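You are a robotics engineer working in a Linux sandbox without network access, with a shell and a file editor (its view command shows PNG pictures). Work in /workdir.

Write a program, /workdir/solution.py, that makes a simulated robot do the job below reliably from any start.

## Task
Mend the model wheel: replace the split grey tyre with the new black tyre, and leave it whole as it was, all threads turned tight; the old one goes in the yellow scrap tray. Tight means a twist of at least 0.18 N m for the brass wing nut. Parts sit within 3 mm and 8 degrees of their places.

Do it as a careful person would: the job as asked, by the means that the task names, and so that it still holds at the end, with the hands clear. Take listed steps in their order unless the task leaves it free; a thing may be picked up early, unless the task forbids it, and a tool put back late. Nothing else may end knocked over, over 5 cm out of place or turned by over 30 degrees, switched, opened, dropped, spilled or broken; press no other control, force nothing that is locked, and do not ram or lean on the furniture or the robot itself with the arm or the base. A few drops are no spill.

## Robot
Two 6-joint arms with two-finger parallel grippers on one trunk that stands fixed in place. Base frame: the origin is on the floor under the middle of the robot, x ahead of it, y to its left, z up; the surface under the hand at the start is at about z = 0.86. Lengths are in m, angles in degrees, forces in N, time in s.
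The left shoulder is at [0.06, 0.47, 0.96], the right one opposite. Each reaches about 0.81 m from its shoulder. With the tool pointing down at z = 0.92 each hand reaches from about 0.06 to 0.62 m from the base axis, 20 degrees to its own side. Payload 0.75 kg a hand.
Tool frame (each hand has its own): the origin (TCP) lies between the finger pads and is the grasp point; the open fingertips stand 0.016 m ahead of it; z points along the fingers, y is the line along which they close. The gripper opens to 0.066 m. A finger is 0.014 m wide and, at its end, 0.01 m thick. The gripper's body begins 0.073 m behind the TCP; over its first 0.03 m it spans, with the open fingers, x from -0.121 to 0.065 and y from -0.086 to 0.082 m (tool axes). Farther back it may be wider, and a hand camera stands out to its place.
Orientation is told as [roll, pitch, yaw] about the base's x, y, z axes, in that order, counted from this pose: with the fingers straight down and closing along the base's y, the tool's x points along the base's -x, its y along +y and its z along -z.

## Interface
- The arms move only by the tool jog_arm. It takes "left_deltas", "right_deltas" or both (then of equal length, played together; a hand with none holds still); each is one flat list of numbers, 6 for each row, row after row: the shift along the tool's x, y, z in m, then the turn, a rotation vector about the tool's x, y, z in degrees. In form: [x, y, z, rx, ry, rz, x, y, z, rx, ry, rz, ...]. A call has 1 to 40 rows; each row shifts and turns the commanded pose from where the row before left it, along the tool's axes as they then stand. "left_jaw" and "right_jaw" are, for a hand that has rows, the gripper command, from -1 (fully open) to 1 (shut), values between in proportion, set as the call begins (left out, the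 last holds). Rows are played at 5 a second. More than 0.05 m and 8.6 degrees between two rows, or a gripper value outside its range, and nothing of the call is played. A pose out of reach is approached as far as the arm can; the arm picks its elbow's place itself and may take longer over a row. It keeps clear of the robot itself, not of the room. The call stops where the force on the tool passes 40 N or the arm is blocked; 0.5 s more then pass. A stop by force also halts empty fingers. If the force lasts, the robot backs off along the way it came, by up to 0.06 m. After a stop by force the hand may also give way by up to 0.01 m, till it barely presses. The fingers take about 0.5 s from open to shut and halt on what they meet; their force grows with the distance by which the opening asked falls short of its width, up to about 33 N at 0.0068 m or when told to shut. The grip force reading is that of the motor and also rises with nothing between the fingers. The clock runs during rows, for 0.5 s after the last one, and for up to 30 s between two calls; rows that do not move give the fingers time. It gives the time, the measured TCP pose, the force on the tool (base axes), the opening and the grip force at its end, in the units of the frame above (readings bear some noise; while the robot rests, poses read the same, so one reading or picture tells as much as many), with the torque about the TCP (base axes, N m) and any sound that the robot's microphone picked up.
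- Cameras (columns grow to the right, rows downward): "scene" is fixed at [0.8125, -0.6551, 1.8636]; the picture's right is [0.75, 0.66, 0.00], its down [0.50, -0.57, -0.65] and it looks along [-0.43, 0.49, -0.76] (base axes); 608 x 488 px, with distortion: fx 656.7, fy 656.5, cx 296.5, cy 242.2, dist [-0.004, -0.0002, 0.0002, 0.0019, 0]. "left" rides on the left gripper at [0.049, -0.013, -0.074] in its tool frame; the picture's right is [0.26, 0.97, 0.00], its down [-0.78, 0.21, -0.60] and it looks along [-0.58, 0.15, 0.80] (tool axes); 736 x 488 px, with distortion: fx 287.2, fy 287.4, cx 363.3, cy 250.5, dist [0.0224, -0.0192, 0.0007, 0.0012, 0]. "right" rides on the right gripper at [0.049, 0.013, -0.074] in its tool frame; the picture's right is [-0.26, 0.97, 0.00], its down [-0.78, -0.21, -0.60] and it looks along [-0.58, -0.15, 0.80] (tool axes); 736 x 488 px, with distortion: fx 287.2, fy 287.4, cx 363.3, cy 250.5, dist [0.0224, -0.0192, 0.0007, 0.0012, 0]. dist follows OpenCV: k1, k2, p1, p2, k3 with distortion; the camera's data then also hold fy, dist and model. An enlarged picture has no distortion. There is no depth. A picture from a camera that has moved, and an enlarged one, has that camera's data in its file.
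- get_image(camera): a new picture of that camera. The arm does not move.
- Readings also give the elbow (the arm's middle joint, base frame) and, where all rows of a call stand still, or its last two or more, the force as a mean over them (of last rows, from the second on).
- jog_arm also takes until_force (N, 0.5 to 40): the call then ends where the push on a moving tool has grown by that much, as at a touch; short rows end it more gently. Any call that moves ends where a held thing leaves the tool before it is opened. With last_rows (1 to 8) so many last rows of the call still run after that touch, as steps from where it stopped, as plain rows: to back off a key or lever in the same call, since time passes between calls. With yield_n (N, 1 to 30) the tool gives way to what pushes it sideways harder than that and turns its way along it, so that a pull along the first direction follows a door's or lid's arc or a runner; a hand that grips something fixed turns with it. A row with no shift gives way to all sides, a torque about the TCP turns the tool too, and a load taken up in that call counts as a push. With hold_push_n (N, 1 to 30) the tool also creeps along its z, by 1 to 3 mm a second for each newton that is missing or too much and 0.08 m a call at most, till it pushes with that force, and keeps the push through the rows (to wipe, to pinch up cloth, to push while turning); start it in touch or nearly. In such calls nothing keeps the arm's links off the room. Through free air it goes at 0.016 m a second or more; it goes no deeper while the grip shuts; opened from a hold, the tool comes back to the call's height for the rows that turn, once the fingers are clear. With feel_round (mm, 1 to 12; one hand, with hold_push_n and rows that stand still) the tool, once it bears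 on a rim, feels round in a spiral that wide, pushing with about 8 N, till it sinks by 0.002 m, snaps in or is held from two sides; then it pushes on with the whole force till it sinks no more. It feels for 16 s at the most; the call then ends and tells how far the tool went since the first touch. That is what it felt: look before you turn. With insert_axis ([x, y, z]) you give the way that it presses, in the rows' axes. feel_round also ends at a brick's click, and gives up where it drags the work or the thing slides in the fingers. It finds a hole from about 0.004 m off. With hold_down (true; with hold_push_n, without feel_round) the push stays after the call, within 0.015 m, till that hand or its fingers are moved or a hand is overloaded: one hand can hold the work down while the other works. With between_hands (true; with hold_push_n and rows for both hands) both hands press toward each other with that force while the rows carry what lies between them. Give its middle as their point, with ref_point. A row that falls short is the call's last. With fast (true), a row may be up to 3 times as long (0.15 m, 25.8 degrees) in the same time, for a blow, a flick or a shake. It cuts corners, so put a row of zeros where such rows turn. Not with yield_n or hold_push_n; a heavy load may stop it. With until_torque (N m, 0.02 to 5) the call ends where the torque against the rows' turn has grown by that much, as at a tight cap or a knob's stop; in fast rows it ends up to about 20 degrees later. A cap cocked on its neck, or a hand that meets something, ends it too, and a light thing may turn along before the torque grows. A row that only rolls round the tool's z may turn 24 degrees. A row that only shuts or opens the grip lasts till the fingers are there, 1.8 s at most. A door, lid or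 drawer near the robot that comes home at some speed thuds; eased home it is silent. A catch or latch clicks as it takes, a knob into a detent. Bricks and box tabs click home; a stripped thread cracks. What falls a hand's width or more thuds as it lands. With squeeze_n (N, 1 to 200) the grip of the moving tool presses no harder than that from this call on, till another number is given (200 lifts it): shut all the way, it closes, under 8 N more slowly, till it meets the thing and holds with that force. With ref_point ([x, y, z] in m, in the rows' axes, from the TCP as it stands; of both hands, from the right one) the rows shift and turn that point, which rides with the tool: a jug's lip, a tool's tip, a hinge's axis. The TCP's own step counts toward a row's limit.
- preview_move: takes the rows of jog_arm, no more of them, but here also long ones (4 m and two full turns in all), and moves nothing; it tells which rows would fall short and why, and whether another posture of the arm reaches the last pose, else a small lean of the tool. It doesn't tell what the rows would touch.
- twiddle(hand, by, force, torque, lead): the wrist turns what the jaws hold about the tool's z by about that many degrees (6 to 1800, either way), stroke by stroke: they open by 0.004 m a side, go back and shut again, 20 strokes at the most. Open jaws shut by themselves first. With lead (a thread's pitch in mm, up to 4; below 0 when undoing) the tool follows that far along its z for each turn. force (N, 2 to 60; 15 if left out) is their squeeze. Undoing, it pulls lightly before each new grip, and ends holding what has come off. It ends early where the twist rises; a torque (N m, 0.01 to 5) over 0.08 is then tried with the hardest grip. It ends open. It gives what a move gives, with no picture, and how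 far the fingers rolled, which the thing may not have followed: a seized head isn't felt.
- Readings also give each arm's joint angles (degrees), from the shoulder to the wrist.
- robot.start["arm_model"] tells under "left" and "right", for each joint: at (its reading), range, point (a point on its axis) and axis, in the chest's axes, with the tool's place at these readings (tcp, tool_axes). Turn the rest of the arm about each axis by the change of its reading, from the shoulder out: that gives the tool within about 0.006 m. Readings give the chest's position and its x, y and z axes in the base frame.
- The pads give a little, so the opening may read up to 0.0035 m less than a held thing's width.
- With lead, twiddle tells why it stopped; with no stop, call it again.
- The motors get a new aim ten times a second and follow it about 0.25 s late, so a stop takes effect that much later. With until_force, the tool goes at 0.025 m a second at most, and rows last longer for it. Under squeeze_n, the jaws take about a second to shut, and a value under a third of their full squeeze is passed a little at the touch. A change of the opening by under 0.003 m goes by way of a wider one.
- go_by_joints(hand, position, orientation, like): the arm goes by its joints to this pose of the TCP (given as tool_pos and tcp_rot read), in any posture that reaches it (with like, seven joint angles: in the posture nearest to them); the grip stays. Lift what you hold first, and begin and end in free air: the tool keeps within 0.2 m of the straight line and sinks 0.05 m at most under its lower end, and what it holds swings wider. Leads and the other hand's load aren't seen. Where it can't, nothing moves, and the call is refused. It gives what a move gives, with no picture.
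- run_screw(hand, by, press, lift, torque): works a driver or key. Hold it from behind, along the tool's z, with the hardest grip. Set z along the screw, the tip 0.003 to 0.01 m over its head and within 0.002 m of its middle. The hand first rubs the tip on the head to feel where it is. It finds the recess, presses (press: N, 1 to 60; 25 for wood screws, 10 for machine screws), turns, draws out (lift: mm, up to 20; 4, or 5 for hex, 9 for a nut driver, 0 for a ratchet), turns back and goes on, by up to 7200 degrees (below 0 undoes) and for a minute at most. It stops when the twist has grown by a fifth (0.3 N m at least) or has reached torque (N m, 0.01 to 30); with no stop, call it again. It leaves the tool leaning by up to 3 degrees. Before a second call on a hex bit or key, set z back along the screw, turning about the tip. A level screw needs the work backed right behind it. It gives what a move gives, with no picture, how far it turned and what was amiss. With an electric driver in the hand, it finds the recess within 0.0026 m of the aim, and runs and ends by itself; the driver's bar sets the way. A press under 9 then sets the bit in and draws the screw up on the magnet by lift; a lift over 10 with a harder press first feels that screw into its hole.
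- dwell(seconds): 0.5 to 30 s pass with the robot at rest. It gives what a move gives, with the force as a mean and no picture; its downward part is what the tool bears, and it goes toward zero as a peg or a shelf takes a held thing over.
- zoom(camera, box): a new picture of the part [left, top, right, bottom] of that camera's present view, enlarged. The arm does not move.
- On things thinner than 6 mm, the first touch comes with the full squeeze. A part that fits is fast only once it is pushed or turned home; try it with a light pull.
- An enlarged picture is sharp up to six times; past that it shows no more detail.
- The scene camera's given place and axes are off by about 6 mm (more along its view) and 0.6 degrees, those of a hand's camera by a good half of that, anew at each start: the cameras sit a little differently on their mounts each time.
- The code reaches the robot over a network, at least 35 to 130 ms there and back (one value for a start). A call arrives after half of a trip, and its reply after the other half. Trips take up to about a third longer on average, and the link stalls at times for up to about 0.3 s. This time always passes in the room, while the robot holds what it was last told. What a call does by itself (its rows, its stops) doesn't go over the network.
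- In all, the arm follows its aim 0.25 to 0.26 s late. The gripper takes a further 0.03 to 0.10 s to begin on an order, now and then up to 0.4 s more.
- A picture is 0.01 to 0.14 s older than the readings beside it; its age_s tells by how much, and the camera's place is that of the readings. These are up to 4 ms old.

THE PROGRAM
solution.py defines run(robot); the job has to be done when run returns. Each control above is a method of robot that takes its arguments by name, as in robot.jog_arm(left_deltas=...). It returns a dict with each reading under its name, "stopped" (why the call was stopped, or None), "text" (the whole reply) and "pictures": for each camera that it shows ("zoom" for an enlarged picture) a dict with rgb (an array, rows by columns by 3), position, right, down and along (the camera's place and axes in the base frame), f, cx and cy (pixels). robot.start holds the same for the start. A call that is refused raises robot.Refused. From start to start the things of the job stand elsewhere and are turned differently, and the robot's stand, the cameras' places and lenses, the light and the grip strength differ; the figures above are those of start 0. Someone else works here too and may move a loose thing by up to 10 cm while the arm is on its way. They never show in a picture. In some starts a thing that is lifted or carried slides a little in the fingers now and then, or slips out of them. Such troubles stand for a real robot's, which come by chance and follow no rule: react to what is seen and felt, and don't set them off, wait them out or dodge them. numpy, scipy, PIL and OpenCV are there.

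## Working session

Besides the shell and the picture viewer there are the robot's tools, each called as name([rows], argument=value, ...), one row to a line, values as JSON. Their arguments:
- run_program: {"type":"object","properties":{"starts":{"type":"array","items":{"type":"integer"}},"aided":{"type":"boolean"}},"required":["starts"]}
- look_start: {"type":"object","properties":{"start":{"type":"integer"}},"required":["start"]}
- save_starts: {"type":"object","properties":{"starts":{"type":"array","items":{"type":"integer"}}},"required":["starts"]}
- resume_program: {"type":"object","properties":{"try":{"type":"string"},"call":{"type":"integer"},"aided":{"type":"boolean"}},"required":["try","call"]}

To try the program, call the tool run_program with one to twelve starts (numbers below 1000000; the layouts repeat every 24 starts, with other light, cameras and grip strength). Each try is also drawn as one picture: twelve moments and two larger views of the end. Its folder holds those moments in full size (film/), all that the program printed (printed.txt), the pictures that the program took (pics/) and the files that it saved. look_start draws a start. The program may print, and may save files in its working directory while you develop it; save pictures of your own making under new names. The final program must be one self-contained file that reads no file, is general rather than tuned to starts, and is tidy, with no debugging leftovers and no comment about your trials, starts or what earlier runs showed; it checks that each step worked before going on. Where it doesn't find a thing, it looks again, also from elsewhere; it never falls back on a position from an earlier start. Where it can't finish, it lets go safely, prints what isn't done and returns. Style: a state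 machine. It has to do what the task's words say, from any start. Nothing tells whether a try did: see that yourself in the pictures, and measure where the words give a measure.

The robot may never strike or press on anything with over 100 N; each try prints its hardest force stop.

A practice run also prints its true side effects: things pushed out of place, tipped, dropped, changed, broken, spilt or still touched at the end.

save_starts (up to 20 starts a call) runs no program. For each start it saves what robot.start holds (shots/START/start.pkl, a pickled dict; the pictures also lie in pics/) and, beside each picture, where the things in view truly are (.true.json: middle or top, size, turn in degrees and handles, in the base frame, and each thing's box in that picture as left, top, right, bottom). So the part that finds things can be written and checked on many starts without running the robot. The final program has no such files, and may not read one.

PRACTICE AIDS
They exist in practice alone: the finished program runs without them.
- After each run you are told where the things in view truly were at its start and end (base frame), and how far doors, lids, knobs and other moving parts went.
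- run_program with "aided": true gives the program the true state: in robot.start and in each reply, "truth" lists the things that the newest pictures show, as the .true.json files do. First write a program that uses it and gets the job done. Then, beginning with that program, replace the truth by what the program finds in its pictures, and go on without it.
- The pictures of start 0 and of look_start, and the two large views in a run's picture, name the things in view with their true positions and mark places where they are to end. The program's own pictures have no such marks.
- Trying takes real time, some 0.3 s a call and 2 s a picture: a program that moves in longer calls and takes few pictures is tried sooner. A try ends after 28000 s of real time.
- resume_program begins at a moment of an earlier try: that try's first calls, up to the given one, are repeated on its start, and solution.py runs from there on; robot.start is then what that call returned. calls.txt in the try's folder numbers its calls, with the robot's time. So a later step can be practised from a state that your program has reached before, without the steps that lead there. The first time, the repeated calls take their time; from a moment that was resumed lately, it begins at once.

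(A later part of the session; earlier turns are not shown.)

run_program(starts=[78,79,80,81,82,83,84,85,86,87,88,89], aided=false)

```text
start 78: the program ran to its end; ended at 820 s after 757 calls; force stops 0; side effects: none; picture: runs/045_start78/film.png
truly, at the start (base frame, m): new black tyre middle [0.353, -0.015, 0.872], turned -162.0 degrees; red bead ring middle [0.4, 0.08, 0.922], turned -90.0 degrees; brass wing nut middle [0.4, 0.08, 0.935], turned -90.0 degrees; split grey tyre middle [0.4, 0.08, 0.906], turned -90.0 degrees; yellow scrap tray top [0.36, 0.198, 0.864], turned -77.0 degrees; yellow scrap tray middle [0.36, 0.198, 0.872], turned -77.0 degrees; battery charger plug middle [0.65, 0.298, 0.96], turned 0.0 degrees; failed grey print with shifted layers middle [0.556, -0.019, 0.867], turned 164.0 degrees; right catch of the spare battery middle [0.596, 0.1, 0.919], slid to -0.0 (shut 0.0, open 0.003); battery charger cord middle [0.625, 0.24, 0.874]; spare drill battery middle [0.63, 0.1, 0.918], turned 0.0 degrees; battery charger middle [0.63, 0.08, 0.884], turned 0.0 degrees; wooden backing block middle [0.65, -0.14, 0.879], turned 94.0 degrees
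truly, at the end (base frame, m): new black tyre middle [0.4, 0.08, 0.906], turned -131.0 degrees; red bead ring middle [0.4, 0.08, 0.922], turned -74.0 degrees; brass wing nut middle [0.4, 0.08, 0.934], turned -135.0 degrees; split grey tyre middle [0.36, 0.199, 0.876], turned -53.0 degrees; yellow scrap tray top [0.36, 0.198, 0.864], turned -77.0 degrees; yellow scrap tray middle [0.36, 0.198, 0.872], turned -77.0 degrees; white USB test lamp middle [0.597, -0.369, 0.864], turned 105.0 degrees; battery charger plug middle [0.65, 0.298, 0.96], turned 0.0 degrees; battery charger cord middle [0.625, 0.24, 0.874]
truly, parts that move: right catch of the spare battery slides from 0 (shut) to 3 (open) mm: -0 at the start, -0 to -0 on the way, -0 at the end
Done: the new tyre is on, the wing nut is tight and the old tyre is in the tray.

start 79: the program ran to its end; ended at 787 s after 700 calls; force stops 0; side effects: none; picture: runs/045_start79/film.png
truly, at the start (base frame, m): new black tyre middle [0.346, 0.041, 0.872], turned -160.0 degrees; red bead ring middle [0.45, 0.08, 0.922], turned -90.0 degrees; brass wing nut middle [0.45, 0.08, 0.935], turned -90.0 degrees; split grey tyre middle [0.45, 0.08, 0.906], turned -90.0 degrees; yellow scrap tray top [0.428, 0.236, 0.864], turned -115.0 degrees; yellow scrap tray middle [0.428, 0.236, 0.872], turned -115.0 degrees; failed grey print with shifted layers middle [0.606, -0.019, 0.867], turned 164.0 degrees; right catch of the spare battery middle [0.646, 0.1, 0.919], slid to -0.0 (shut 0.0, open 0.003); spare drill battery middle [0.68, 0.1, 0.918], turned 0.0 degrees; battery charger plug middle [0.7, 0.298, 0.96], turned 0.0 degrees; battery charger cord middle [0.675, 0.24, 0.874]
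truly, at the end (base frame, m): new black tyre middle [0.45, 0.08, 0.906], turned -148.0 degrees; red bead ring middle [0.45, 0.081, 0.922], turned -57.0 degrees; brass wing nut middle [0.45, 0.08, 0.934], turned 56.0 degrees; split grey tyre middle [0.426, 0.237, 0.876], turned -43.0 degrees; yellow scrap tray top [0.428, 0.236, 0.864], turned -115.0 degrees; yellow scrap tray middle [0.428, 0.236, 0.872], turned -115.0 degrees; white USB test lamp middle [0.647, -0.369, 0.864], turned 105.0 degrees; battery charger plug middle [0.7, 0.298, 0.96], turned 0.0 degrees
truly, parts that move: right catch of the spare battery slides from 0 (shut) to 3 (open) mm: -0 at the start, -0 to -0 on the way, -0 at the end
Done: the new tyre is on, the wing nut is tight and the old tyre is in the tray.

start 80: the program ran to its end; ended at 935 s after 795 calls; force stops 0; side effects: none; picture: runs/045_start80/film.png
truly, at the start (base frame, m): new black tyre middle [0.376, -0.134, 0.872], turned 82.0 degrees; red bead ring middle [0.45, -0.12, 0.922], turned -90.0 degrees; brass wing nut middle [0.45, -0.12, 0.935], turned -90.0 degrees; split grey tyre middle [0.45, -0.12, 0.906], turned -90.0 degrees; yellow scrap tray top [0.466, 0.066, 0.864], turned -89.0 degrees; yellow scrap tray middle [0.466, 0.066, 0.872], turned -89.0 degrees; right catch of the spare battery middle [0.646, -0.1, 0.919], slid to -0.0 (shut 0.0, open 0.003); failed grey print with shifted layers middle [0.606, -0.219, 0.867], turned 164.0 degrees; battery charger plug middle [0.7, 0.098, 0.96], turned 0.0 degrees
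truly, at the end (base frame, m): new black tyre middle [0.45, -0.12, 0.906], turned 89.0 degrees; red bead ring middle [0.451, -0.12, 0.922], turned -47.0 degrees; brass wing nut middle [0.45, -0.12, 0.934], turned -52.0 degrees; split grey tyre middle [0.461, 0.065, 0.876], turned 22.0 degrees; yellow scrap tray top [0.462, 0.064, 0.864], turned -89.0 degrees; failed grey print with shifted layers middle [0.606, -0.219, 0.867], turned 164.0 degrees
truly, parts that move: right catch of the spare battery slides from 0 (shut) to 3 (open) mm: -0 at the start, -0 to -0 on the way, -0 at the end
Mishap: stopped in row 5 (right hand): the held thing left the tool; the commanded pose is now the measured one
Done: the new tyre is on, the wing nut is tight and the old tyre is in the tray.

start 81: the program ran to its end; ended at 955 s after 884 calls; force stops 0; side effects: none; picture: runs/045_start81/film.png
truly, at the start (base frame, m): new black tyre middle [0.459, -0.179, 0.872], turned -6.0 degrees; red bead ring middle [0.4, 0.03, 0.922], turned -90.0 degrees; brass wing nut middle [0.4, 0.03, 0.935], turned -90.0 degrees; split grey tyre middle [0.4, 0.03, 0.906], turned -90.0 degrees; yellow scrap tray top [0.398, 0.171, 0.864], turned -76.0 degrees; yellow scrap tray middle [0.398, 0.171, 0.872], turned -76.0 degrees; right catch of the spare battery middle [0.596, 0.05, 0.919], slid to -0.0 (shut 0.0, open 0.003); failed grey print with shifted layers middle [0.556, -0.069, 0.867], turned 164.0 degrees; battery charger plug middle [0.65, 0.248, 0.96], turned 0.0 degrees; battery charger cord middle [0.625, 0.19, 0.874]; spare drill battery middle [0.63, 0.05, 0.918], turned 0.0 degrees; battery charger middle [0.63, 0.03, 0.884], turned 0.0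 degrees
truly, at the end (base frame, m): new black tyre middle [0.4, 0.03, 0.906], turned 41.0 degrees; red bead ring middle [0.4, 0.031, 0.922], turned -101.0 degrees; brass wing nut middle [0.4, 0.03, 0.934], turned 44.0 degrees; split grey tyre middle [0.396, 0.175, 0.876], turned -50.0 degrees; yellow scrap tray top [0.398, 0.171, 0.864], turned -76.0 degrees; yellow scrap tray middle [0.398, 0.171, 0.872], turned -76.0 degrees; white USB test lamp middle [0.597, -0.419, 0.864], turned 105.0 degrees; battery charger plug middle [0.65, 0.248, 0.96], turned 0.0 degrees
truly, parts that move: right catch of the spare battery slides from 0 (shut) to 3 (open) mm: -0 at the start, -0 to -0 on the way, -0 at the end
Mishap: stopped in row 1 (left hand): the arm was blocked (hand on something outside); the commanded pose is now the measured one
Done: the new tyre is on, the wing nut is tight and the old tyre is in the tray.

start 82: the program ran to its end; ended at 783 s after 662 calls; force stops 0; side effects: none; picture: runs/045_start82/film.png
truly, at the start (base frame, m): new black tyre middle [0.336, -0.115, 0.872], turned -154.0 degrees; red bead ring middle [0.4, 0.03, 0.922], turned -90.0 degrees; brass wing nut middle [0.4, 0.03, 0.935], turned -90.0 degrees; split grey tyre middle [0.4, 0.03, 0.906], turned -90.0 degrees; yellow scrap tray top [0.403, 0.166, 0.864], turned -69.0 degrees; yellow scrap tray middle [0.403, 0.166, 0.872], turned -69.0 degrees; right catch of the spare battery middle [0.596, 0.05, 0.919], slid to -0.0 (shut 0.0, open 0.003); failed grey print with shifted layers middle [0.556, -0.069, 0.867], turned 164.0 degrees; battery charger plug middle [0.65, 0.248, 0.96], turned 0.0 degrees; spare drill battery middle [0.63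, 0.05, 0.918], turned 0.0 degrees; battery charger cord middle [0.625, 0.19, 0.874]; battery charger middle [0.63, 0.03, 0.884], turned 0.0 degrees
truly, at the end (base frame, m): new black tyre middle [0.4, 0.03, 0.906], turned -122.0 degrees; red bead ring middle [0.4, 0.03, 0.922], turned -80.0 degrees; brass wing nut middle [0.4, 0.03, 0.934], turned 49.0 degrees; split grey tyre middle [0.401, 0.168, 0.876], turned -51.0 degrees; yellow scrap tray top [0.403, 0.166, 0.864], turned -69.0 degrees; yellow scrap tray middle [0.403, 0.166, 0.872], turned -69.0 degrees; white USB test lamp middle [0.597, -0.419, 0.864], turned 105.0 degrees; battery charger plug middle [0.65, 0.248, 0.96], turned 0.0 degrees
truly, parts that move: right catch of the spare battery slides from 0 (shut) to 3 (open) mm: -0 at the start, -0 to -0 on the way, -0 at the end
Mishap: stopped in row 2 (left hand): the held thing left the tool; the commanded pose is now the measured one
Mishap: stopped in row 2 (left hand): the held thing left the tool; the commanded pose is now the measured one
Done: the new tyre is on, the wing nut is tight and the old tyre is in the tray.

start 83: the program ran to its end; ended at 808 s after 741 calls; force stops 0; side effects: none; picture: runs/045_start83/film.png
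truly, at the start (base frame, m): new black tyre middle [0.464, -0.068, 0.872], turned -61.0 degrees; red bead ring middle [0.4, 0.03, 0.922], turned -90.0 degrees; brass wing nut middle [0.4, 0.03, 0.935], turned -90.0 degrees; split grey tyre middle [0.4, 0.03, 0.906], turned -90.0 degrees; yellow scrap tray top [0.384, 0.153, 0.864], turned -112.0 degrees; yellow scrap tray middle [0.384, 0.153, 0.872], turned -112.0 degrees; failed grey print with shifted layers middle [0.556, -0.069, 0.867], turned 164.0 degrees; right catch of the spare battery middle [0.596, 0.05, 0.919], slid to -0.0 (shut 0.0, open 0.003); battery charger plug middle [0.65, 0.248, 0.96], turned 0.0 degrees; spare drill battery middle [0.63, 0.05, 0.918], turned 0.0 degrees; battery charger cord middle [0.625, 0.19, 0.874]; battery charger middle [0.63, 0.03, 0.884], turned 0.0 degrees
truly, at the end (base frame, m): new black tyre middle [0.4, 0.03, 0.906], turned -72.0 degrees; red bead ring middle [0.4, 0.031, 0.922], turned -72.0 degrees; brass wing nut middle [0.4, 0.03, 0.934], turned -137.0 degrees; split grey tyre middle [0.38, 0.157, 0.876], turned -54.0 degrees; yellow scrap tray top [0.384, 0.153, 0.864], turned -112.0 degrees; yellow scrap tray middle [0.384, 0.153, 0.872], turned -112.0 degrees; white USB test lamp middle [0.597, -0.419, 0.864], turned 105.0 degrees; battery charger plug middle [0.65, 0.248, 0.96], turned 0.0 degrees
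truly, parts that move: right catch of the spare battery slides from 0 (shut) to 3 (open) mm: -0 at the start, -0 to -0 on the way, -0 at the end
Done: the new tyre is on, the wing nut is tight and the old tyre is in the tray.

start 84: the program ran to its end; ended at 849 s after 724 calls; force stops 0; side effects: none; picture: runs/045_start84/film.png
truly, at the start (base frame, m): new black tyre middle [0.449, 0.06, 0.872], turned 147.0 degrees; red bead ring middle [0.45, 0.13, 0.922], turned -90.0 degrees; brass wing nut middle [0.45, 0.13, 0.935], turned -90.0 degrees; split grey tyre middle [0.45, 0.13, 0.906], turned -90.0 degrees; yellow scrap tray top [0.467, 0.291, 0.864], turned -116.0 degrees; yellow scrap tray middle [0.467, 0.291, 0.872], turned -116.0 degrees; right catch of the spare battery middle [0.646, 0.15, 0.919], slid to -0.0 (shut 0.0, open 0.003); failed grey print with shifted layers middle [0.606, 0.031, 0.867], turned 164.0 degrees; battery charger plug middle [0.7, 0.348, 0.96], turned 0.0 degrees; battery charger cord middle [0.675, 0.29, 0.874]; spare drill battery middle [0.68, 0.15, 0.918], turned 0.0 degrees
truly, at the end (base frame, m): new black tyre middle [0.45, 0.13, 0.906], turned 177.0 degrees; red bead ring middle [0.45, 0.129, 0.922], turned -50.0 degrees; brass wing nut middle [0.45, 0.13, 0.934], turned 58.0 degrees; split grey tyre middle [0.47, 0.29, 0.876], turned -35.0 degrees; yellow scrap tray top [0.467, 0.291, 0.864], turned -116.0 degrees; yellow scrap tray middle [0.467, 0.291, 0.872], turned -116.0 degrees; white USB test lamp middle [0.647, -0.319, 0.864], turned 105.0 degrees; battery charger plug middle [0.7, 0.348, 0.96], turned 0.0 degrees
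truly, parts that move: right catch of the spare battery slides from 0 (shut) to 3 (open) mm: -0 at the start, -0 to -0 on the way, -0 at the end
Done: the new tyre is on, the wing nut is tight and the old tyre is in the tray.

start 85: the program ran to its end; ended at 885 s after 770 calls; force stops 0; side effects: none; picture: runs/045_start85/film.png
truly, at the start (base frame, m): new black tyre middle [0.42, -0.136, 0.872], turned 12.0 degrees; red bead ring middle [0.4, -0.07, 0.922], turned -90.0 degrees; brass wing nut middle [0.4, -0.07, 0.935], turned -90.0 degrees; split grey tyre middle [0.4, -0.07, 0.906], turned -90.0 degrees; yellow scrap tray top [0.45, 0.079, 0.864], turned -87.0 degrees; yellow scrap tray middle [0.45, 0.079, 0.872], turned -87.0 degrees; right catch of the spare battery middle [0.597, -0.05, 0.919], slid to -0.0 (shut 0.0, open 0.003); battery charger plug middle [0.65, 0.148, 0.96], turned 0.0 degrees; failed grey print with shifted layers middle [0.556, -0.169, 0.867], turned 164.0 degrees; spare drill battery middle [0.63, -0.05, 0.918], turned 0.0 degrees; battery charger cord middle [0.625, 0.09, 0.874]; battery charger middle [0.63, -0.07, 0.884], turned 0.0 degrees; left catch of the spare battery middle [0.664, -0.05, 0.919], slid to -0.0 (shut 0.0, open 0.003)
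truly, at the end (base frame, m): new black tyre middle [0.4, -0.07, 0.906], turned -35.0 degrees; red bead ring middle [0.4, -0.07, 0.922], turned -56.0 degrees; brass wing nut middle [0.4, -0.07, 0.934], turned -30.0 degrees; split grey tyre middle [0.449, 0.085, 0.876], turned -73.0 degrees; yellow scrap tray top [0.45, 0.079, 0.864], turned -87.0 degrees; white USB test lamp middle [0.597, -0.519, 0.864], turned 105.0 degrees; failed grey print with shifted layers middle [0.556, -0.169, 0.867], turned 164.0 degrees; wooden backing block middle [0.65, -0.29, 0.879], turned 94.0 degrees; yellow scrap tray middle [0.45, 0.079, 0.872], turned -87.0 degrees
truly, parts that move: right catch of the spare battery slides from 0 (shut) to 3 (open) mm: -0 at the start, -0 to -0 on the way, -0 at the end; left catch of the spare battery slides from 0 (shut) to 3 (open) mm: -0 at the start, -0 to -0 on the way, -0 at the end
Done: the new tyre is on, the wing nut is tight and the old tyre is in the tray.

start 86: the program ran to its end; ended at 1003 s after 911 calls; force stops 0; side effects: none; picture: runs/045_start86/film.png
truly, at the start (base frame, m): new black tyre middle [0.463, -0.179, 0.872], turned 118.0 degrees; red bead ring middle [0.4, 0.03, 0.922], turned -90.0 degrees; brass wing nut middle [0.4, 0.03, 0.935], turned -90.0 degrees; split grey tyre middle [0.4, 0.03, 0.906], turned -90.0 degrees; yellow scrap tray top [0.41, 0.192, 0.864], turned -75.0 degrees; yellow scrap tray middle [0.41, 0.192, 0.872], turned -75.0 degrees; failed grey print with shifted layers middle [0.556, -0.069, 0.867], turned 164.0 degrees; right catch of the spare battery middle [0.596, 0.05, 0.919], slid to -0.0 (shut 0.0, open 0.003); spare drill battery middle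 [0.63, 0.05, 0.918], turned 0.0 degrees; battery charger plug middle [0.65, 0.248, 0.96], turned 0.0 degrees; battery charger middle [0.63, 0.03, 0.884], turned 0.0 degrees; battery charger cord middle [0.625, 0.19, 0.874]; left catch of the spare battery middle [0.664, 0.05, 0.919], slid to -0.0 (shut 0.0, open 0.003)
truly, at the end (base frame, m): new black tyre middle [0.4, 0.03, 0.906], turned 82.0 degrees; red bead ring middle [0.4, 0.03, 0.922], turned -89.0 degrees; brass wing nut middle [0.4, 0.03, 0.934], turned -136.0 degrees; split grey tyre middle [0.412, 0.188, 0.876], turned -35.0 degrees; yellow scrap tray top [0.41, 0.192, 0.864], turned -75.0 degrees; yellow scrap tray middle [0.41, 0.192, 0.872], turned -75.0 degrees; white USB test lamp middle [0.597, -0.419, 0.864], turned 105.0 degrees; battery charger plug middle [0.65, 0.248, 0.96], turned 0.0 degrees
truly, parts that move: right catch of the spare battery slides from 0 (shut) to 3 (open) mm: -0 at the start, -0 to -0 on the way, -0 at the end; left catch of the spare battery slides from 0 (shut) to 3 (open) mm: -0 at the start, -0 to -0 on the way, -0 at the end
Mishap: stopped in row 1 (left hand): the held thing left the tool; the commanded pose is now the measured one
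Mishap: the wing nut is not well in the hand
Done: the new tyre is on, the wing nut is tight and the old tyre is in the tray.

start 87: the program ran to its end; ended at 853 s after 755 calls; force stops 0; side effects: none; picture: runs/045_start87/film.png
truly, at the start (base frame, m): new black tyre middle [0.435, -0.11, 0.872], turned 102.0 degrees; red bead ring middle [0.4, 0.08, 0.922], turned -90.0 degrees; brass wing nut middle [0.4, 0.08, 0.935], turned -90.0 degrees; split grey tyre middle [0.4, 0.08, 0.906], turned -90.0 degrees; yellow scrap tray top [0.359, 0.206, 0.864], turned -79.0 degrees; yellow scrap tray middle [0.359, 0.206, 0.872], turned -79.0 degrees; right catch of the spare battery middle [0.596, 0.1, 0.919], slid to -0.0 (shut 0.0, open 0.003); failed grey print with shifted layers middle [0.556, -0.019, 0.867], turned 164.0 degrees; spare drill battery middle [0.63, 0.1, 0.918], turned 0.0 degrees; battery charger plug middle [0.65, 0.298, 0.96], turned 0.0 degrees; battery charger cord middle [0.625, 0.24, 0.874]; battery charger middle [0.63, 0.08, 0.884], turned 0.0 degrees; wooden backing block middle [0.65, -0.14, 0.879], turned 94.0 degrees
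truly, at the end (base frame, m): new black tyre middle [0.4, 0.08, 0.906], turned 81.0 degrees; red bead ring middle [0.4, 0.08, 0.922], turned -66.0 degrees; brass wing nut middle [0.4, 0.08, 0.934], turned 49.0 degrees; split grey tyre middle [0.361, 0.207, 0.876], turned -49.0 degrees; yellow scrap tray top [0.359, 0.206, 0.864], turned -79.0 degrees; yellow scrap tray middle [0.359, 0.206, 0.872], turned -79.0 degrees; white USB test lamp middle [0.597, -0.369, 0.864], turned 105.0 degrees; battery charger plug middle [0.65, 0.298, 0.96], turned 0.0 degrees; battery charger cord middle [0.625, 0.24, 0.874]
truly, parts that move: right catch of the spare battery slides from 0 (shut) to 3 (open) mm: -0 at the start, -0 to -0 on the way, -0 at the end
Done: the new tyre is on, the wing nut is tight and the old tyre is in the tray.

start 88: the program ran to its end; ended at 814 s after 716 calls; force stops 0; side effects: none; picture: runs/045_start88/film.png
truly, at the start (base frame, m): new black tyre middle [0.485, -0.014, 0.872], turned -83.0 degrees; red bead ring middle [0.4, 0.03, 0.922], turned -90.0 degrees; brass wing nut middle [0.4, 0.03, 0.935], turned -90.0 degrees; split grey tyre middle [0.4, 0.03, 0.906], turned -90.0 degrees; yellow scrap tray top [0.387, 0.191, 0.864], turned -66.0 degrees; yellow scrap tray middle [0.387, 0.191, 0.872], turned -66.0 degrees; failed grey print with shifted layers middle [0.556, -0.069, 0.867], turned 164.0 degrees; right catch of the spare battery middle [0.596, 0.05, 0.919], slid to -0.0 (shut 0.0, open 0.003); battery charger plug middle [0.65, 0.248, 0.96], turned 0.0 degrees; battery charger cord middle [0.625, 0.19, 0.874]; spare drill battery middle [0.63, 0.05, 0.918], turned 0.0 degrees; battery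 charger middle [0.63, 0.03, 0.884], turned 0.0 degrees
truly, at the end (base frame, m): new black tyre middle [0.4, 0.03, 0.906], turned -81.0 degrees; red bead ring middle [0.4, 0.03, 0.922], turned -70.0 degrees; brass wing nut middle [0.4, 0.03, 0.934], turned -135.0 degrees; split grey tyre middle [0.387, 0.193, 0.876], turned -49.0 degrees; yellow scrap tray top [0.387, 0.191, 0.864], turned -66.0 degrees; yellow scrap tray middle [0.387, 0.191, 0.872], turned -66.0 degrees; white USB test lamp middle [0.597, -0.419, 0.864], turned 105.0 degrees; battery charger plug middle [0.65, 0.248, 0.96], turned 0.0 degrees
truly, parts that move: right catch of the spare battery slides from 0 (shut) to 3 (open) mm: -0 at the start, -0 to -0 on the way, -0 at the end
Done: the new tyre is on, the wing nut is tight and the old tyre is in the tray.

start 89: the program ran to its end; ended at 968 s after 900 calls; force stops 0; side effects: none; picture: runs/045_start89/film.png
truly, at the start (base frame, m): new black tyre middle [0.329, -0.082, 0.872], turned 108.0 degrees; red bead ring middle [0.4, -0.07, 0.922], turned -90.0 degrees; brass wing nut middle [0.4, -0.07, 0.935], turned -90.0 degrees; split grey tyre middle [0.4, -0.07, 0.906], turned -90.0 degrees; yellow scrap tray top [0.46, 0.095, 0.864], turned -68.0 degrees; yellow scrap tray middle [0.46, 0.095, 0.872], turned -68.0 degrees; failed grey print with shifted layers middle [0.556, -0.169, 0.867], turned 164.0 degrees; right catch of the spare battery middle [0.596, -0.05, 0.919], slid to -0.0 (shut 0.0, open 0.003); spare drill battery middle [0.63, -0.05, 0.918], turned 0.0 degrees; battery charger middle [0.63, -0.07, 0.884], turned 0.0 degrees; battery charger plug middle [0.65, 0.148, 0.96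], turned 0.0 degrees; battery charger cord middle [0.625, 0.09, 0.874]; left catch of the spare battery middle [0.664, -0.05, 0.919], slid to -0.0 (shut 0.0, open 0.003); wooden backing block middle [0.65, -0.29, 0.879], turned 94.0 degrees
truly, at the end (base frame, m): new black tyre middle [0.4, -0.07, 0.906], turned 137.0 degrees; red bead ring middle [0.401, -0.07, 0.922], turned -58.0 degrees; brass wing nut middle [0.4, -0.07, 0.934], turned 148.0 degrees; split grey tyre middle [0.464, 0.091, 0.876], turned -22.0 degrees; yellow scrap tray top [0.46, 0.095, 0.864], turned -68.0 degrees; white USB test lamp middle [0.597, -0.519, 0.864], turned 105.0 degrees; failed grey print with shifted layers middle [0.556, -0.169, 0.867], turned 164.0 degrees; yellow scrap tray middle [0.46, 0.095, 0.872], turned -68.0 degrees; wooden backing block middle [0.65, -0.29, 0.879], turned 94.0 degrees
truly, parts that move: right catch of the spare battery slides from 0 (shut) to 3 (open) mm: -0 at the start, -0 to -0 on the way, -0 at the end; left catch of the spare battery slides from 0 (shut) to 3 (open) mm: -0 at the start, -0 to -0 on the way, -0 at the end
Done: the new tyre is on, the wing nut is tight and the old tyre is in the tray.
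```

```bash
cd /workdir; md5sum solution.py tmp/final_v8.py; wc solution.py; ls runs | tail -15; for s in 80 81 82 86; do echo == $s; cat runs/045_start$s/printed.txt; done; grep -n -i -E "block|left the tool" runs/045_start8[0126]/calls.txt | cut -c1-260
```

```text
6b52dc7a6bc0309c41ceb167521369e5  solution.py
6b52dc7a6bc0309c41ceb167521369e5  tmp/final_v8.py
 1536  9154 76879 solution.py
044_start75
044_start76
044_start77
045_start78
045_start79
045_start80
045_start81
045_start82
045_start83
045_start84
045_start85
045_start86
045_start87
045_start88
045_start89
== 80
Mishap: stopped in row 5 (right hand): the held thing left the tool; the commanded pose is now the measured one
Done: the new tyre is on, the wing nut is tight and the old tyre is in the tray.
== 81
Mishap: stopped in row 1 (left hand): the arm was blocked (hand on something outside); the commanded pose is now the measured one
Done: the new tyre is on, the wing nut is tight and the old tyre is in the tray.
== 82
Mishap: stopped in row 2 (left hand): the held thing left the tool; the commanded pose is now the measured one
Mishap: stopped in row 2 (left hand): the held thing left the tool; the commanded pose is now the measured one
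Done: the new tyre is on, the wing nut is tight and the old tyre is in the tray.
== 86
Mishap: stopped in row 1 (left hand): the held thing left the tool; the commanded pose is now the measured one
Mishap: the wing nut is not well in the hand
Done: the new tyre is on, the wing nut is tight and the old tyre is in the tray.
```

```bash
cd /workdir; ls runs/045_start81 runs/045_start81/film; ls runs/045_start81/pics | wc -l; wc -l runs/045_start81/calls.txt; head -5 runs/045_start81/calls.txt | cut -c1-300
```

```text
runs/045_start81:
calls.txt
film
film.png
pics
printed.txt
solution.py

runs/045_start81/film:
00_0s.png
01_40s.png
02_73s.png
03_120s.png
04_170s.png
05_238s.png
06_328s.png
07_452s.png
08_588s.png
09_728s.png
10_856s.png
11_955s.png
194
884 runs/045_start81/calls.txt
1 2.5 s jog_arm
2 5.4 s jog_arm
3 5.5 s zoom
4 5.8 s zoom
5 6.1 s zoom
```

```bash
cd /workdir; cat solution.py | sed -n 1,420p
```

```text
"""Change the tyre of the model wheel.

The job is a state machine (Job, run):

    find_wheel -> undo_nut -> remove_nut -> remove_ring -> scrap_tyre -> fit_tyre
               -> fit_ring -> start_nut -> drive_nut -> tighten_nut -> inspect

Parts are found by fitting their outlines to pictures. The arms' readings are put right by a
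calibration over the wheel. After a mishap the hand is cleared, the part is looked for again and
the same state runs anew. Lengths are in m and angles in degrees, unless told otherwise.
"""
from collections import namedtuple
from functools import cached_property
from itertools import product

import cv2
import numpy as np
from scipy.spatial import ConvexHull
from scipy.spatial.transform import Rotation

TABLE = 0.86
PLATE = 0.868
STUD = 0.933
UP = np.array([0.0, 0.0, 1.0])
FINGERS_DOWN = np.diag([-1.0, 1.0, -1.0])
STILL = [0.0] * 6


class Failed(Exception):
    """A step that cannot be finished."""


class Mishap(Failed):
    """A step that went amiss and can be tried again after a new look."""


def turn(rotvec):
    return Rotation.from_rotvec(rotvec).as_matrix()


def rotvec_of(matrix):
    return Rotation.from_matrix(matrix).as_rotvec()


def angle_between(a, b):
    return np.degrees(np.arccos(np.clip(np.dot(a, b), -1, 1)))


def spin(degrees):
    return turn(UP * np.radians(degrees))


def wrap(degrees, period=360.0):
    return (degrees + period / 2) % period - period / 2


def bearing(vector):
    return np.degrees(np.arctan2(vector[1], vector[0]))


def along(degrees):
    return np.array([np.cos(np.radians(degrees)), np.sin(np.radians(degrees)), 0.0])


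def at(place, z):
    return np.array([place[0], place[1], z])


def apart(a, b):
    return float(np.hypot(a[0] - b[0], a[1] - b[1]))


def yaw_of(axes):
    return bearing(spin(-90) @ axes[:, 1])


def pointing_down(yaw, lean=0.0):
    """Tool axes with the fingers down, or leaning out by some degrees toward the yaw."""
    return spin(yaw) @ turn([0.0, -np.radians(lean), 0.0]) @ FINGERS_DOWN


def righting(axis):
    """The least turn that stands this axis upright."""
    return Rotation.align_vectors([UP], [axis])[0].as_matrix()


def ball(centre, radius):
    ways = np.array([way for way in np.ndindex(3, 3, 3) if way != (1, 1, 1)]) - 1
    return centre + radius * ways / np.linalg.norm(ways, axis=1)[:, None]


def white_of(rgb):
    """The colour of the palest part of a picture, which is the table's; the cast is taken from where it isn't burnt out."""
    pale = rgb.min(axis=2)
    level, cast = (np.median(rgb[p >= np.percentile(p, share)], axis=0) + 2.0
                   for p, share in ((pale, 85), (pale * (rgb.max(axis=2) < 250), 92)))
    return cast * level[1] / cast[1]


class Reading:
    """What the motors tell of one arm at one moment."""

    def __init__(self, reply, side):
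        self.place = np.array(reply[side + '_tool_pos'])
        self.axes = Rotation.from_euler('xyz', reply[side + '_tcp_rot'], degrees=True).as_matrix() @ FINGERS_DOWN
        self.joints = np.radians(reply[side + '_joint angles'])[Arm.JOINTS]
        self.gap = reply[side + '_finger_gap']
        self.force = np.array(reply[side + '_ft_force'])
        self.torque = np.array(reply[side + '_torque'])


class Link:
    """The line to the robot; it keeps the newest readings."""

    def __init__(self, robot):
        self.robot = robot
        self.reply = robot.start

    def call(self, control, **arguments):
        reply = getattr(self.robot, control)(**arguments)
        if 'left_tool_pos' in reply:
            self.reply = reply
        return reply


class Arm:
    """One arm with its camera. `error` holds its joint offsets, its base shift, and its camera's shift and turn."""
    JOINTS = [0, 1, 3, 4, 5, 6]
    HAND_LENGTH = 0.2
    STRETCH = 0.594
    TOUCH = 6.5

    def __init__(self, link, side, start):
        self.link, self.side = link, side
        self.outward = 1.0 if side == 'left' else -1.0
        model = start['arm_model'][side]
        chest, chest_axes = np.array(start['chest position']), np.array(start['chest axes']).T
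        self.rest = np.radians(model['at'])[self.JOINTS]
        self.pivots = np.array(model['point'])[self.JOINTS] @ chest_axes.T + chest
        self.hinges = np.array(model['axis'])[self.JOINTS] @ chest_axes.T
        self.hinges /= np.linalg.norm(self.hinges, axis=1)[:, None]
        self.rest_place = chest_axes @ model['tcp'] + chest
        self.shoulder = self.pivots[1]
        self.error = np.zeros(15)
        self.least_gap = None
        now, picture = Reading(start, side), start['pictures'][side]
        self.lens_place = now.axes.T @ (picture['position'] - now.place)
        self.lens_axes = now.axes.T @ np.c_[picture['right'], picture['down'], picture['along']]
        self.white = white_of(picture['rgb'])
        self.lens = picture['f'], picture['cx'], picture['cy'], picture['rgb'].shape[1], picture['rgb'].shape[0]

    def now(self):
        return Reading(self.link.reply, self.side)

    def chain(self, joints):
        """Tool place, tool turn since the start, and Jacobian of the place."""
        axes, shift, hinges, pivots = np.eye(3), np.zeros(3), [], []
        for hinge, pivot, angle in zip(self.hinges, self.pivots, joints - self.rest):
            hinges.append(axes @ hinge)
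            pivots.append(axes @ pivot + shift)
            step = turn(hinge * angle)
            shift = shift + axes @ (pivot - step @ pivot)
            axes = axes @ step
        place = axes @ self.rest_place + shift
        return place, axes, np.cross(hinges, place - np.array(pivots)).T

    def pose(self, reading=None, error=None):
        """The tool's true pose: the reading with the joint offsets and the base shift put right."""
        reading = reading or self.now()
        error = self.error if error is None else error
        read_place, read_axes, _ = self.chain(reading.joints)
        true_place, true_axes, _ = self.chain(reading.joints + error[:6])
        return reading.place + true_place - read_place + error[6:9], true_axes @ read_axes.T @ reading.axes

    def azimuth(self, place):
        return bearing(place - self.shoulder)

    def slack(self, place, axes):
        """How much of the arm's stretch is left over at this pose."""
        return self.STRETCH - np.linalg.norm(place - self.error[6:9] - self.HAND_LENGTH * axes[:, 2] - self.shoulder, axis=-1)

    def bend(self, place, axes):
        """The angle between forearm and hand at this pose."""
        wrist = place - self.HAND_LENGTH * axes[:, 2] - self.shoulder
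        length = np.linalg.norm(wrist)
        forearm = turn(along(bearing(wrist) + 90) * np.arccos(min(1.0, length / 0.606))) @ wrist / length
        return angle_between(forearm, axes[:, 2])

    def swung(self, place, axes, degrees):
        """These axes with the fingers swung away from the shoulder."""
        return turn(-along(self.azimuth(place) + 90) * np.radians(degrees)) @ axes

    def swing_for(self, place, axes):
        """The least outward swing of the fingers with which the arm reaches this place."""
        return next((swing for swing in range(0, 60, 2) if self.slack(place, self.swung(place, axes, swing)) > 0), 60)

    def reachable(self, place, axes):
        return place, self.swung(place, axes, self.swing_for(place, axes))

    def above(self, place, axes, height):
        """The pose from which the shoulder alone lets the tool down into this one."""
        return place + height * UP, self.swung(place, axes, np.degrees(height / apart(place, self.shoulder)))

    def rows_to(self, place, axes, step=0.03):
        start, start_axes = self.pose()
        skew = self.now().axes @ start_axes.T
        yaws = [self.azimuth(p) + wrap(yaw_of(a) - self.azimuth(p)) for p, a in ((start, start_axes), (place, axes))]
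        if abs(wrap(yaws[1] - yaws[0])) < 10:
            yaws[1] = yaws[0] + wrap(yaws[1] - yaws[0])
        leans = [rotvec_of(a @ pointing_down(y).T) for a, y in zip((start_axes, axes), yaws)]
        swing = abs(yaws[1] - yaws[0]) + np.degrees(np.linalg.norm(leans[1] - leans[0]))
        count = max(1, int(np.ceil(np.linalg.norm(place - start) / step)), int(np.ceil(swing / 8.2)))
        rows, before = [], start_axes
        for share in np.arange(1, count + 1) / count:
            after = turn(leans[0] + share * (leans[1] - leans[0])) @ pointing_down(yaws[0] + share * (yaws[1] - yaws[0]))
            rows += [*(skew @ before).T @ (place - start) / count, *np.degrees(rotvec_of(before.T @ after))]
            before = after
        return rows

    def jog(self, rows, jaw=None, **options):
        if jaw is not None:
            options[self.side + '_jaw'] = float(jaw)
        for first in range(0, len(rows), 240):
            reply = self.link.call('jog_arm', **{self.side + '_deltas': [float(v) for v in rows[first:first + 240]]}, **options)
            if reply['stopped'] and 'until_torque' not in options:
                raise Mishap(reply['stopped'])
            if self.least_gap is not None and self.now().gap < self.least_gap:
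                raise Mishap('the part has slipped in the fingers')
        return reply

    def move(self, place, axes, step=0.03, **options):
        return self.jog(self.rows_to(place, axes, step), **options)

    def roll_angle(self):
        place, axes = self.pose()
        return wrap(yaw_of(axes) - self.azimuth(place))

    def roll_to(self, angle, step=20.0, **options):
        """Roll the hand alone; the angle is its yaw as seen from the shoulder."""
        degrees = self.roll_angle() - angle
        count = int(abs(degrees) / step) + 1
        return self.jog([0, 0, 0, 0, 0, degrees / count] * count, **options)

    def open_to(self, gap, wait=3):
        self.least_gap = None
        return self.jog(STILL * wait, jaw=np.clip(1 - gap / 0.033, -1, 1), squeeze_n=200)

    def nudge(self, shift):
        """A small shift by waist, shoulder and wrist pitch alone, so that the others stay put; by the elbow if the wrist cannot."""
        now = self.now()
        before, before_axes, jacobian = self.chain(now.joints)
        by_wrist, by_elbow = (abs(np.linalg.det(jacobian[:, [0, 1, third]])) for third in (4, 2))
        joints, change = [0, 1, 4 if by_wrist > 0.4 * by_elbow else 2], np.zeros(6)
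        change[joints] = np.linalg.solve(jacobian[:, joints], shift)
        after, after_axes, _ = self.chain(now.joints + change)
        return self.jog([*now.axes.T @ (after - before), *np.degrees(now.axes.T @ rotvec_of(after_axes @ before_axes.T))])

    def miss(self, goal, point=np.zeros(3)):
        """The way from a point of the tool to the goal."""
        place, axes = self.pose()
        return goal - place - axes @ point

    def sideways(self, miss, slack=0.0003):
        """The share of a level miss that is worth putting right now."""
        azimuth = self.azimuth(self.pose()[0])
        ways = np.array([along(azimuth), along(azimuth + 90)])
        return np.clip(0.7 * (ways @ miss) * (np.abs(ways @ miss) > slack), -0.005, 0.005) @ ways

    def centre(self, goal, slack, point=np.zeros(3)):
        """Bring a point of the tool over the goal."""
        for _ in range(8):
            miss = self.miss(goal, point)
            if np.hypot(*miss[:2]) < slack:
                break
            self.nudge(self.sideways(miss, slack / 2))

    def approach(self, place, axes, height):
        """Come to rest about this far over a pose, ready to creep down into it."""
        for _ in range(5):
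            here, here_axes = self.pose()
            wanted = self.reachable(*self.above(place, axes, here[2] - place[2]))[1]
            twist = np.degrees(np.linalg.norm(rotvec_of(wanted @ here_axes.T)))
            if apart(here, place) < 0.003 and abs(here[2] - place[2] - height) < 0.008 and twist < 1.3:
                break
            self.move(*self.reachable(*self.above(place, axes, height)), step=0.015)

    def creep(self, goal, point=np.zeros(3), slack=0.0012, step=0.0025, ease=0.004):
        """Take a point of the tool straight up or down to the goal, against the joints' friction, or till it meets something.

        The last nudge takes the push out of the shoulder again, and by ease more, so that the hand stays put.
        """
        miss = self.miss(goal, point)
        sense, pushed, pending, waits = np.sign(miss[2]), 0.0, 0.0, 0
        while miss[2] * sense > 0.0007 and pending < 0.04:
            waits = waits + 1 if np.hypot(*miss[:2]) > slack and waits < 3 else 0
            stride = 0.0 if waits else step
            self.nudge(self.sideways(miss, slack / 4) + UP * sense * stride)
            before, miss = miss, self.miss(goal, point)
            pushed, pending = pushed + stride, 0.0 if (before[2] - miss[2]) * sense > 0.0007 else pending + stride
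            if sense < 0 and pending and self.now().force[2] > self.TOUCH:
                break
        if ease and pushed:
            self.nudge(-UP * sense * min(pushed, min(pending, 0.008) + ease))
        return abs(miss[2]) if miss[2] * sense > 0 else 0.0

    def box_round(self, points):
        """The part of the hand camera's view that holds these points."""
        f, cx, cy, width, height = self.lens
        place, axes = self.pose()
        seen = ((points - place) @ axes - self.lens_place - self.error[9:12]) @ self.lens_axes
        pixels = [cx, cy] + f * seen[:, :2] / np.maximum(seen[:, 2:], 0.02)
        size = np.array([width, height])
        half = size / 2 * np.clip((np.ptp(pixels, axis=0) / size).max(), 1 / 6, 1)
        middle = np.clip((pixels.min(axis=0) + pixels.max(axis=0)) / 2, half, size - half)
        return np.r_[middle - half, middle + half]

    def look(self, box=None):
        """A picture from the hand at rest: of a box, or of the whole view."""
        self.jog(STILL * 2)
        box = [0, 0, *self.lens[3:]] if box is None else box
        return View(self.link.call('zoom', camera=self.side, box=[int(round(v)) for v in box])['pictures']['zoom'], self.white, self)


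class Pose:
    """Where a part is: the middle of its foot, and its axes."""

    def __init__(self, place, axes=np.eye(3)):
        self.place, self.axes = np.asarray(place, float), axes

    def __mul__(self, other):
        return Pose(self.carry(other.place), self.axes @ other.axes)

    def inverse(self):
        return Pose(-self.axes.T @ self.place, self.axes.T)

    def carry(self, points):
        return self.place + np.asarray(points) @ self.axes.T

    @property
    def tilt(self):
        return angle_between(self.axes[:, 2], UP)

    @property
    def yaw(self):
        return bearing(self.axes[:, 0])


class View:
    """An undistorted picture with the pose of its camera; white is how that camera shows the table."""

    def __init__(self, picture, white, arm=None):
        self.rgb, self.arm = picture['rgb'], arm
        self.f, self.middle = picture['f'], np.array([picture['cx'], picture['cy']])
        self.size = np.array(self.rgb.shape[1::-1])
        self.place = np.array(picture['position'])
        self.axes = np.c_[picture['right'], picture['down'], picture['along']]
        if arm:
            self.reading = arm.now()
            self.correct()
        self.white = white * np.clip(white_of(self.rgb)[1] / white[1], 0.8, 1.1)
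        self.colour = (cv2.GaussianBlur(self.rgb.astype(np.float32), (0, 0), 0.7) + 2) / self.white.astype(np.float32)
        self.tone = cv2.GaussianBlur(np.log(self.colour + 0.1), (0, 0), 0.8)

    def correct(self, error=None):
        error = self.arm.error if error is None else error
        self.tool = Pose(*self.arm.pose(self.reading, error))
        self.place = self.tool.carry(self.arm.lens_place + error[9:12])
        self.axes = self.tool.axes @ turn(error[12:15]) @ self.arm.lens_axes

    def project(self, points):
        seen = (np.asarray(points) - self.place) @ self.axes
        return self.middle + self.f * seen[..., :2] / np.maximum(seen[..., 2:], 1e-3)

    def on_level(self, pixels, z):
        pixels = np.asarray(pixels, float)
        rays = np.concatenate([(pixels - self.middle) / self.f, np.ones(pixels.shape[:-1] + (1,))], axis=-1) @ self.axes.T
        return self.place + rays * (z - self.place[2]) / rays[..., 2:]

    def scale(self, point):
        """Pixels to a metre at this point."""
        return self.f / max((point - self.place) @ self.axes[:, 2], 0.02)

    def shows(self, pixels):
        return np.all((pixels > 2) & (pixels < self.size - 3), axis=-1)

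    @cached_property
    def masks(self):
        r, g, b = self.colour.transpose(2, 0, 1)
        light, dim = np.maximum(np.maximum(r, g), b), np.minimum(np.minimum(r, g), b)
        plain = light < 1.6 * dim
        bluish = plain & (g < 0.95) & (b > 1.07 * r)
        yellow = (b < 0.66 * g) & (r < 1.7 * g)
        table = (light > 0.55) & (light < 1.2 * dim)
        glint = (g > 0.95) & (b < 0.87 * g) | (g > 1.04) & (self.rgb[..., :2].min(axis=2) > 247)
        return {'red': (r > 1.55 * b) & (r > 1.7 * g),
                'yellow': yellow,
                'brass': yellow | glint,
                'black': plain & (g < 0.53),
                'grey': bluish & (g > 0.42),
                'rubber': bluish | plain & (g < 0.39),
                'silver': plain & (light > 0.3),
                'table': table,
                'smooth table': table & (np.hypot(*self.slopes)[..., 1] < 0.025)}

    @cached_property
    def slopes(self):
        return [cv2.Sobel(self.tone, cv2.CV_32F, *way, scale=1 / 8) for way in ((1, 0), (0, 1))]

    @cached_property
    def edge_maps(self):
        """At half size, for eight directions: how clearly the colour steps across that direction."""
        small = cv2.resize(self.tone, None, fx=0.5, fy=0.5, interpolation=cv2.INTER_AREA)
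        dx, dy = (cv2.Sobel(small, cv2.CV_32F, *way, scale=1 / 8) for way in ((1, 0), (0, 1)))
        steps = [np.linalg.norm(dx * np.cos(angle) + dy * np.sin(angle), axis=2) for angle in np.arange(8) * np.pi / 8]
        clear = [np.maximum(steps[k] - 1.5 * steps[k - 4], 0).astype(np.float32) for k in range(8)]
        return [cv2.GaussianBlur(c / (c + 0.04), (0, 0), 0.8) for c in clear]


class Shape:
    """A part made of tubes round its z axis and of convex slabs, with the edges that show on it; given in mm."""
```

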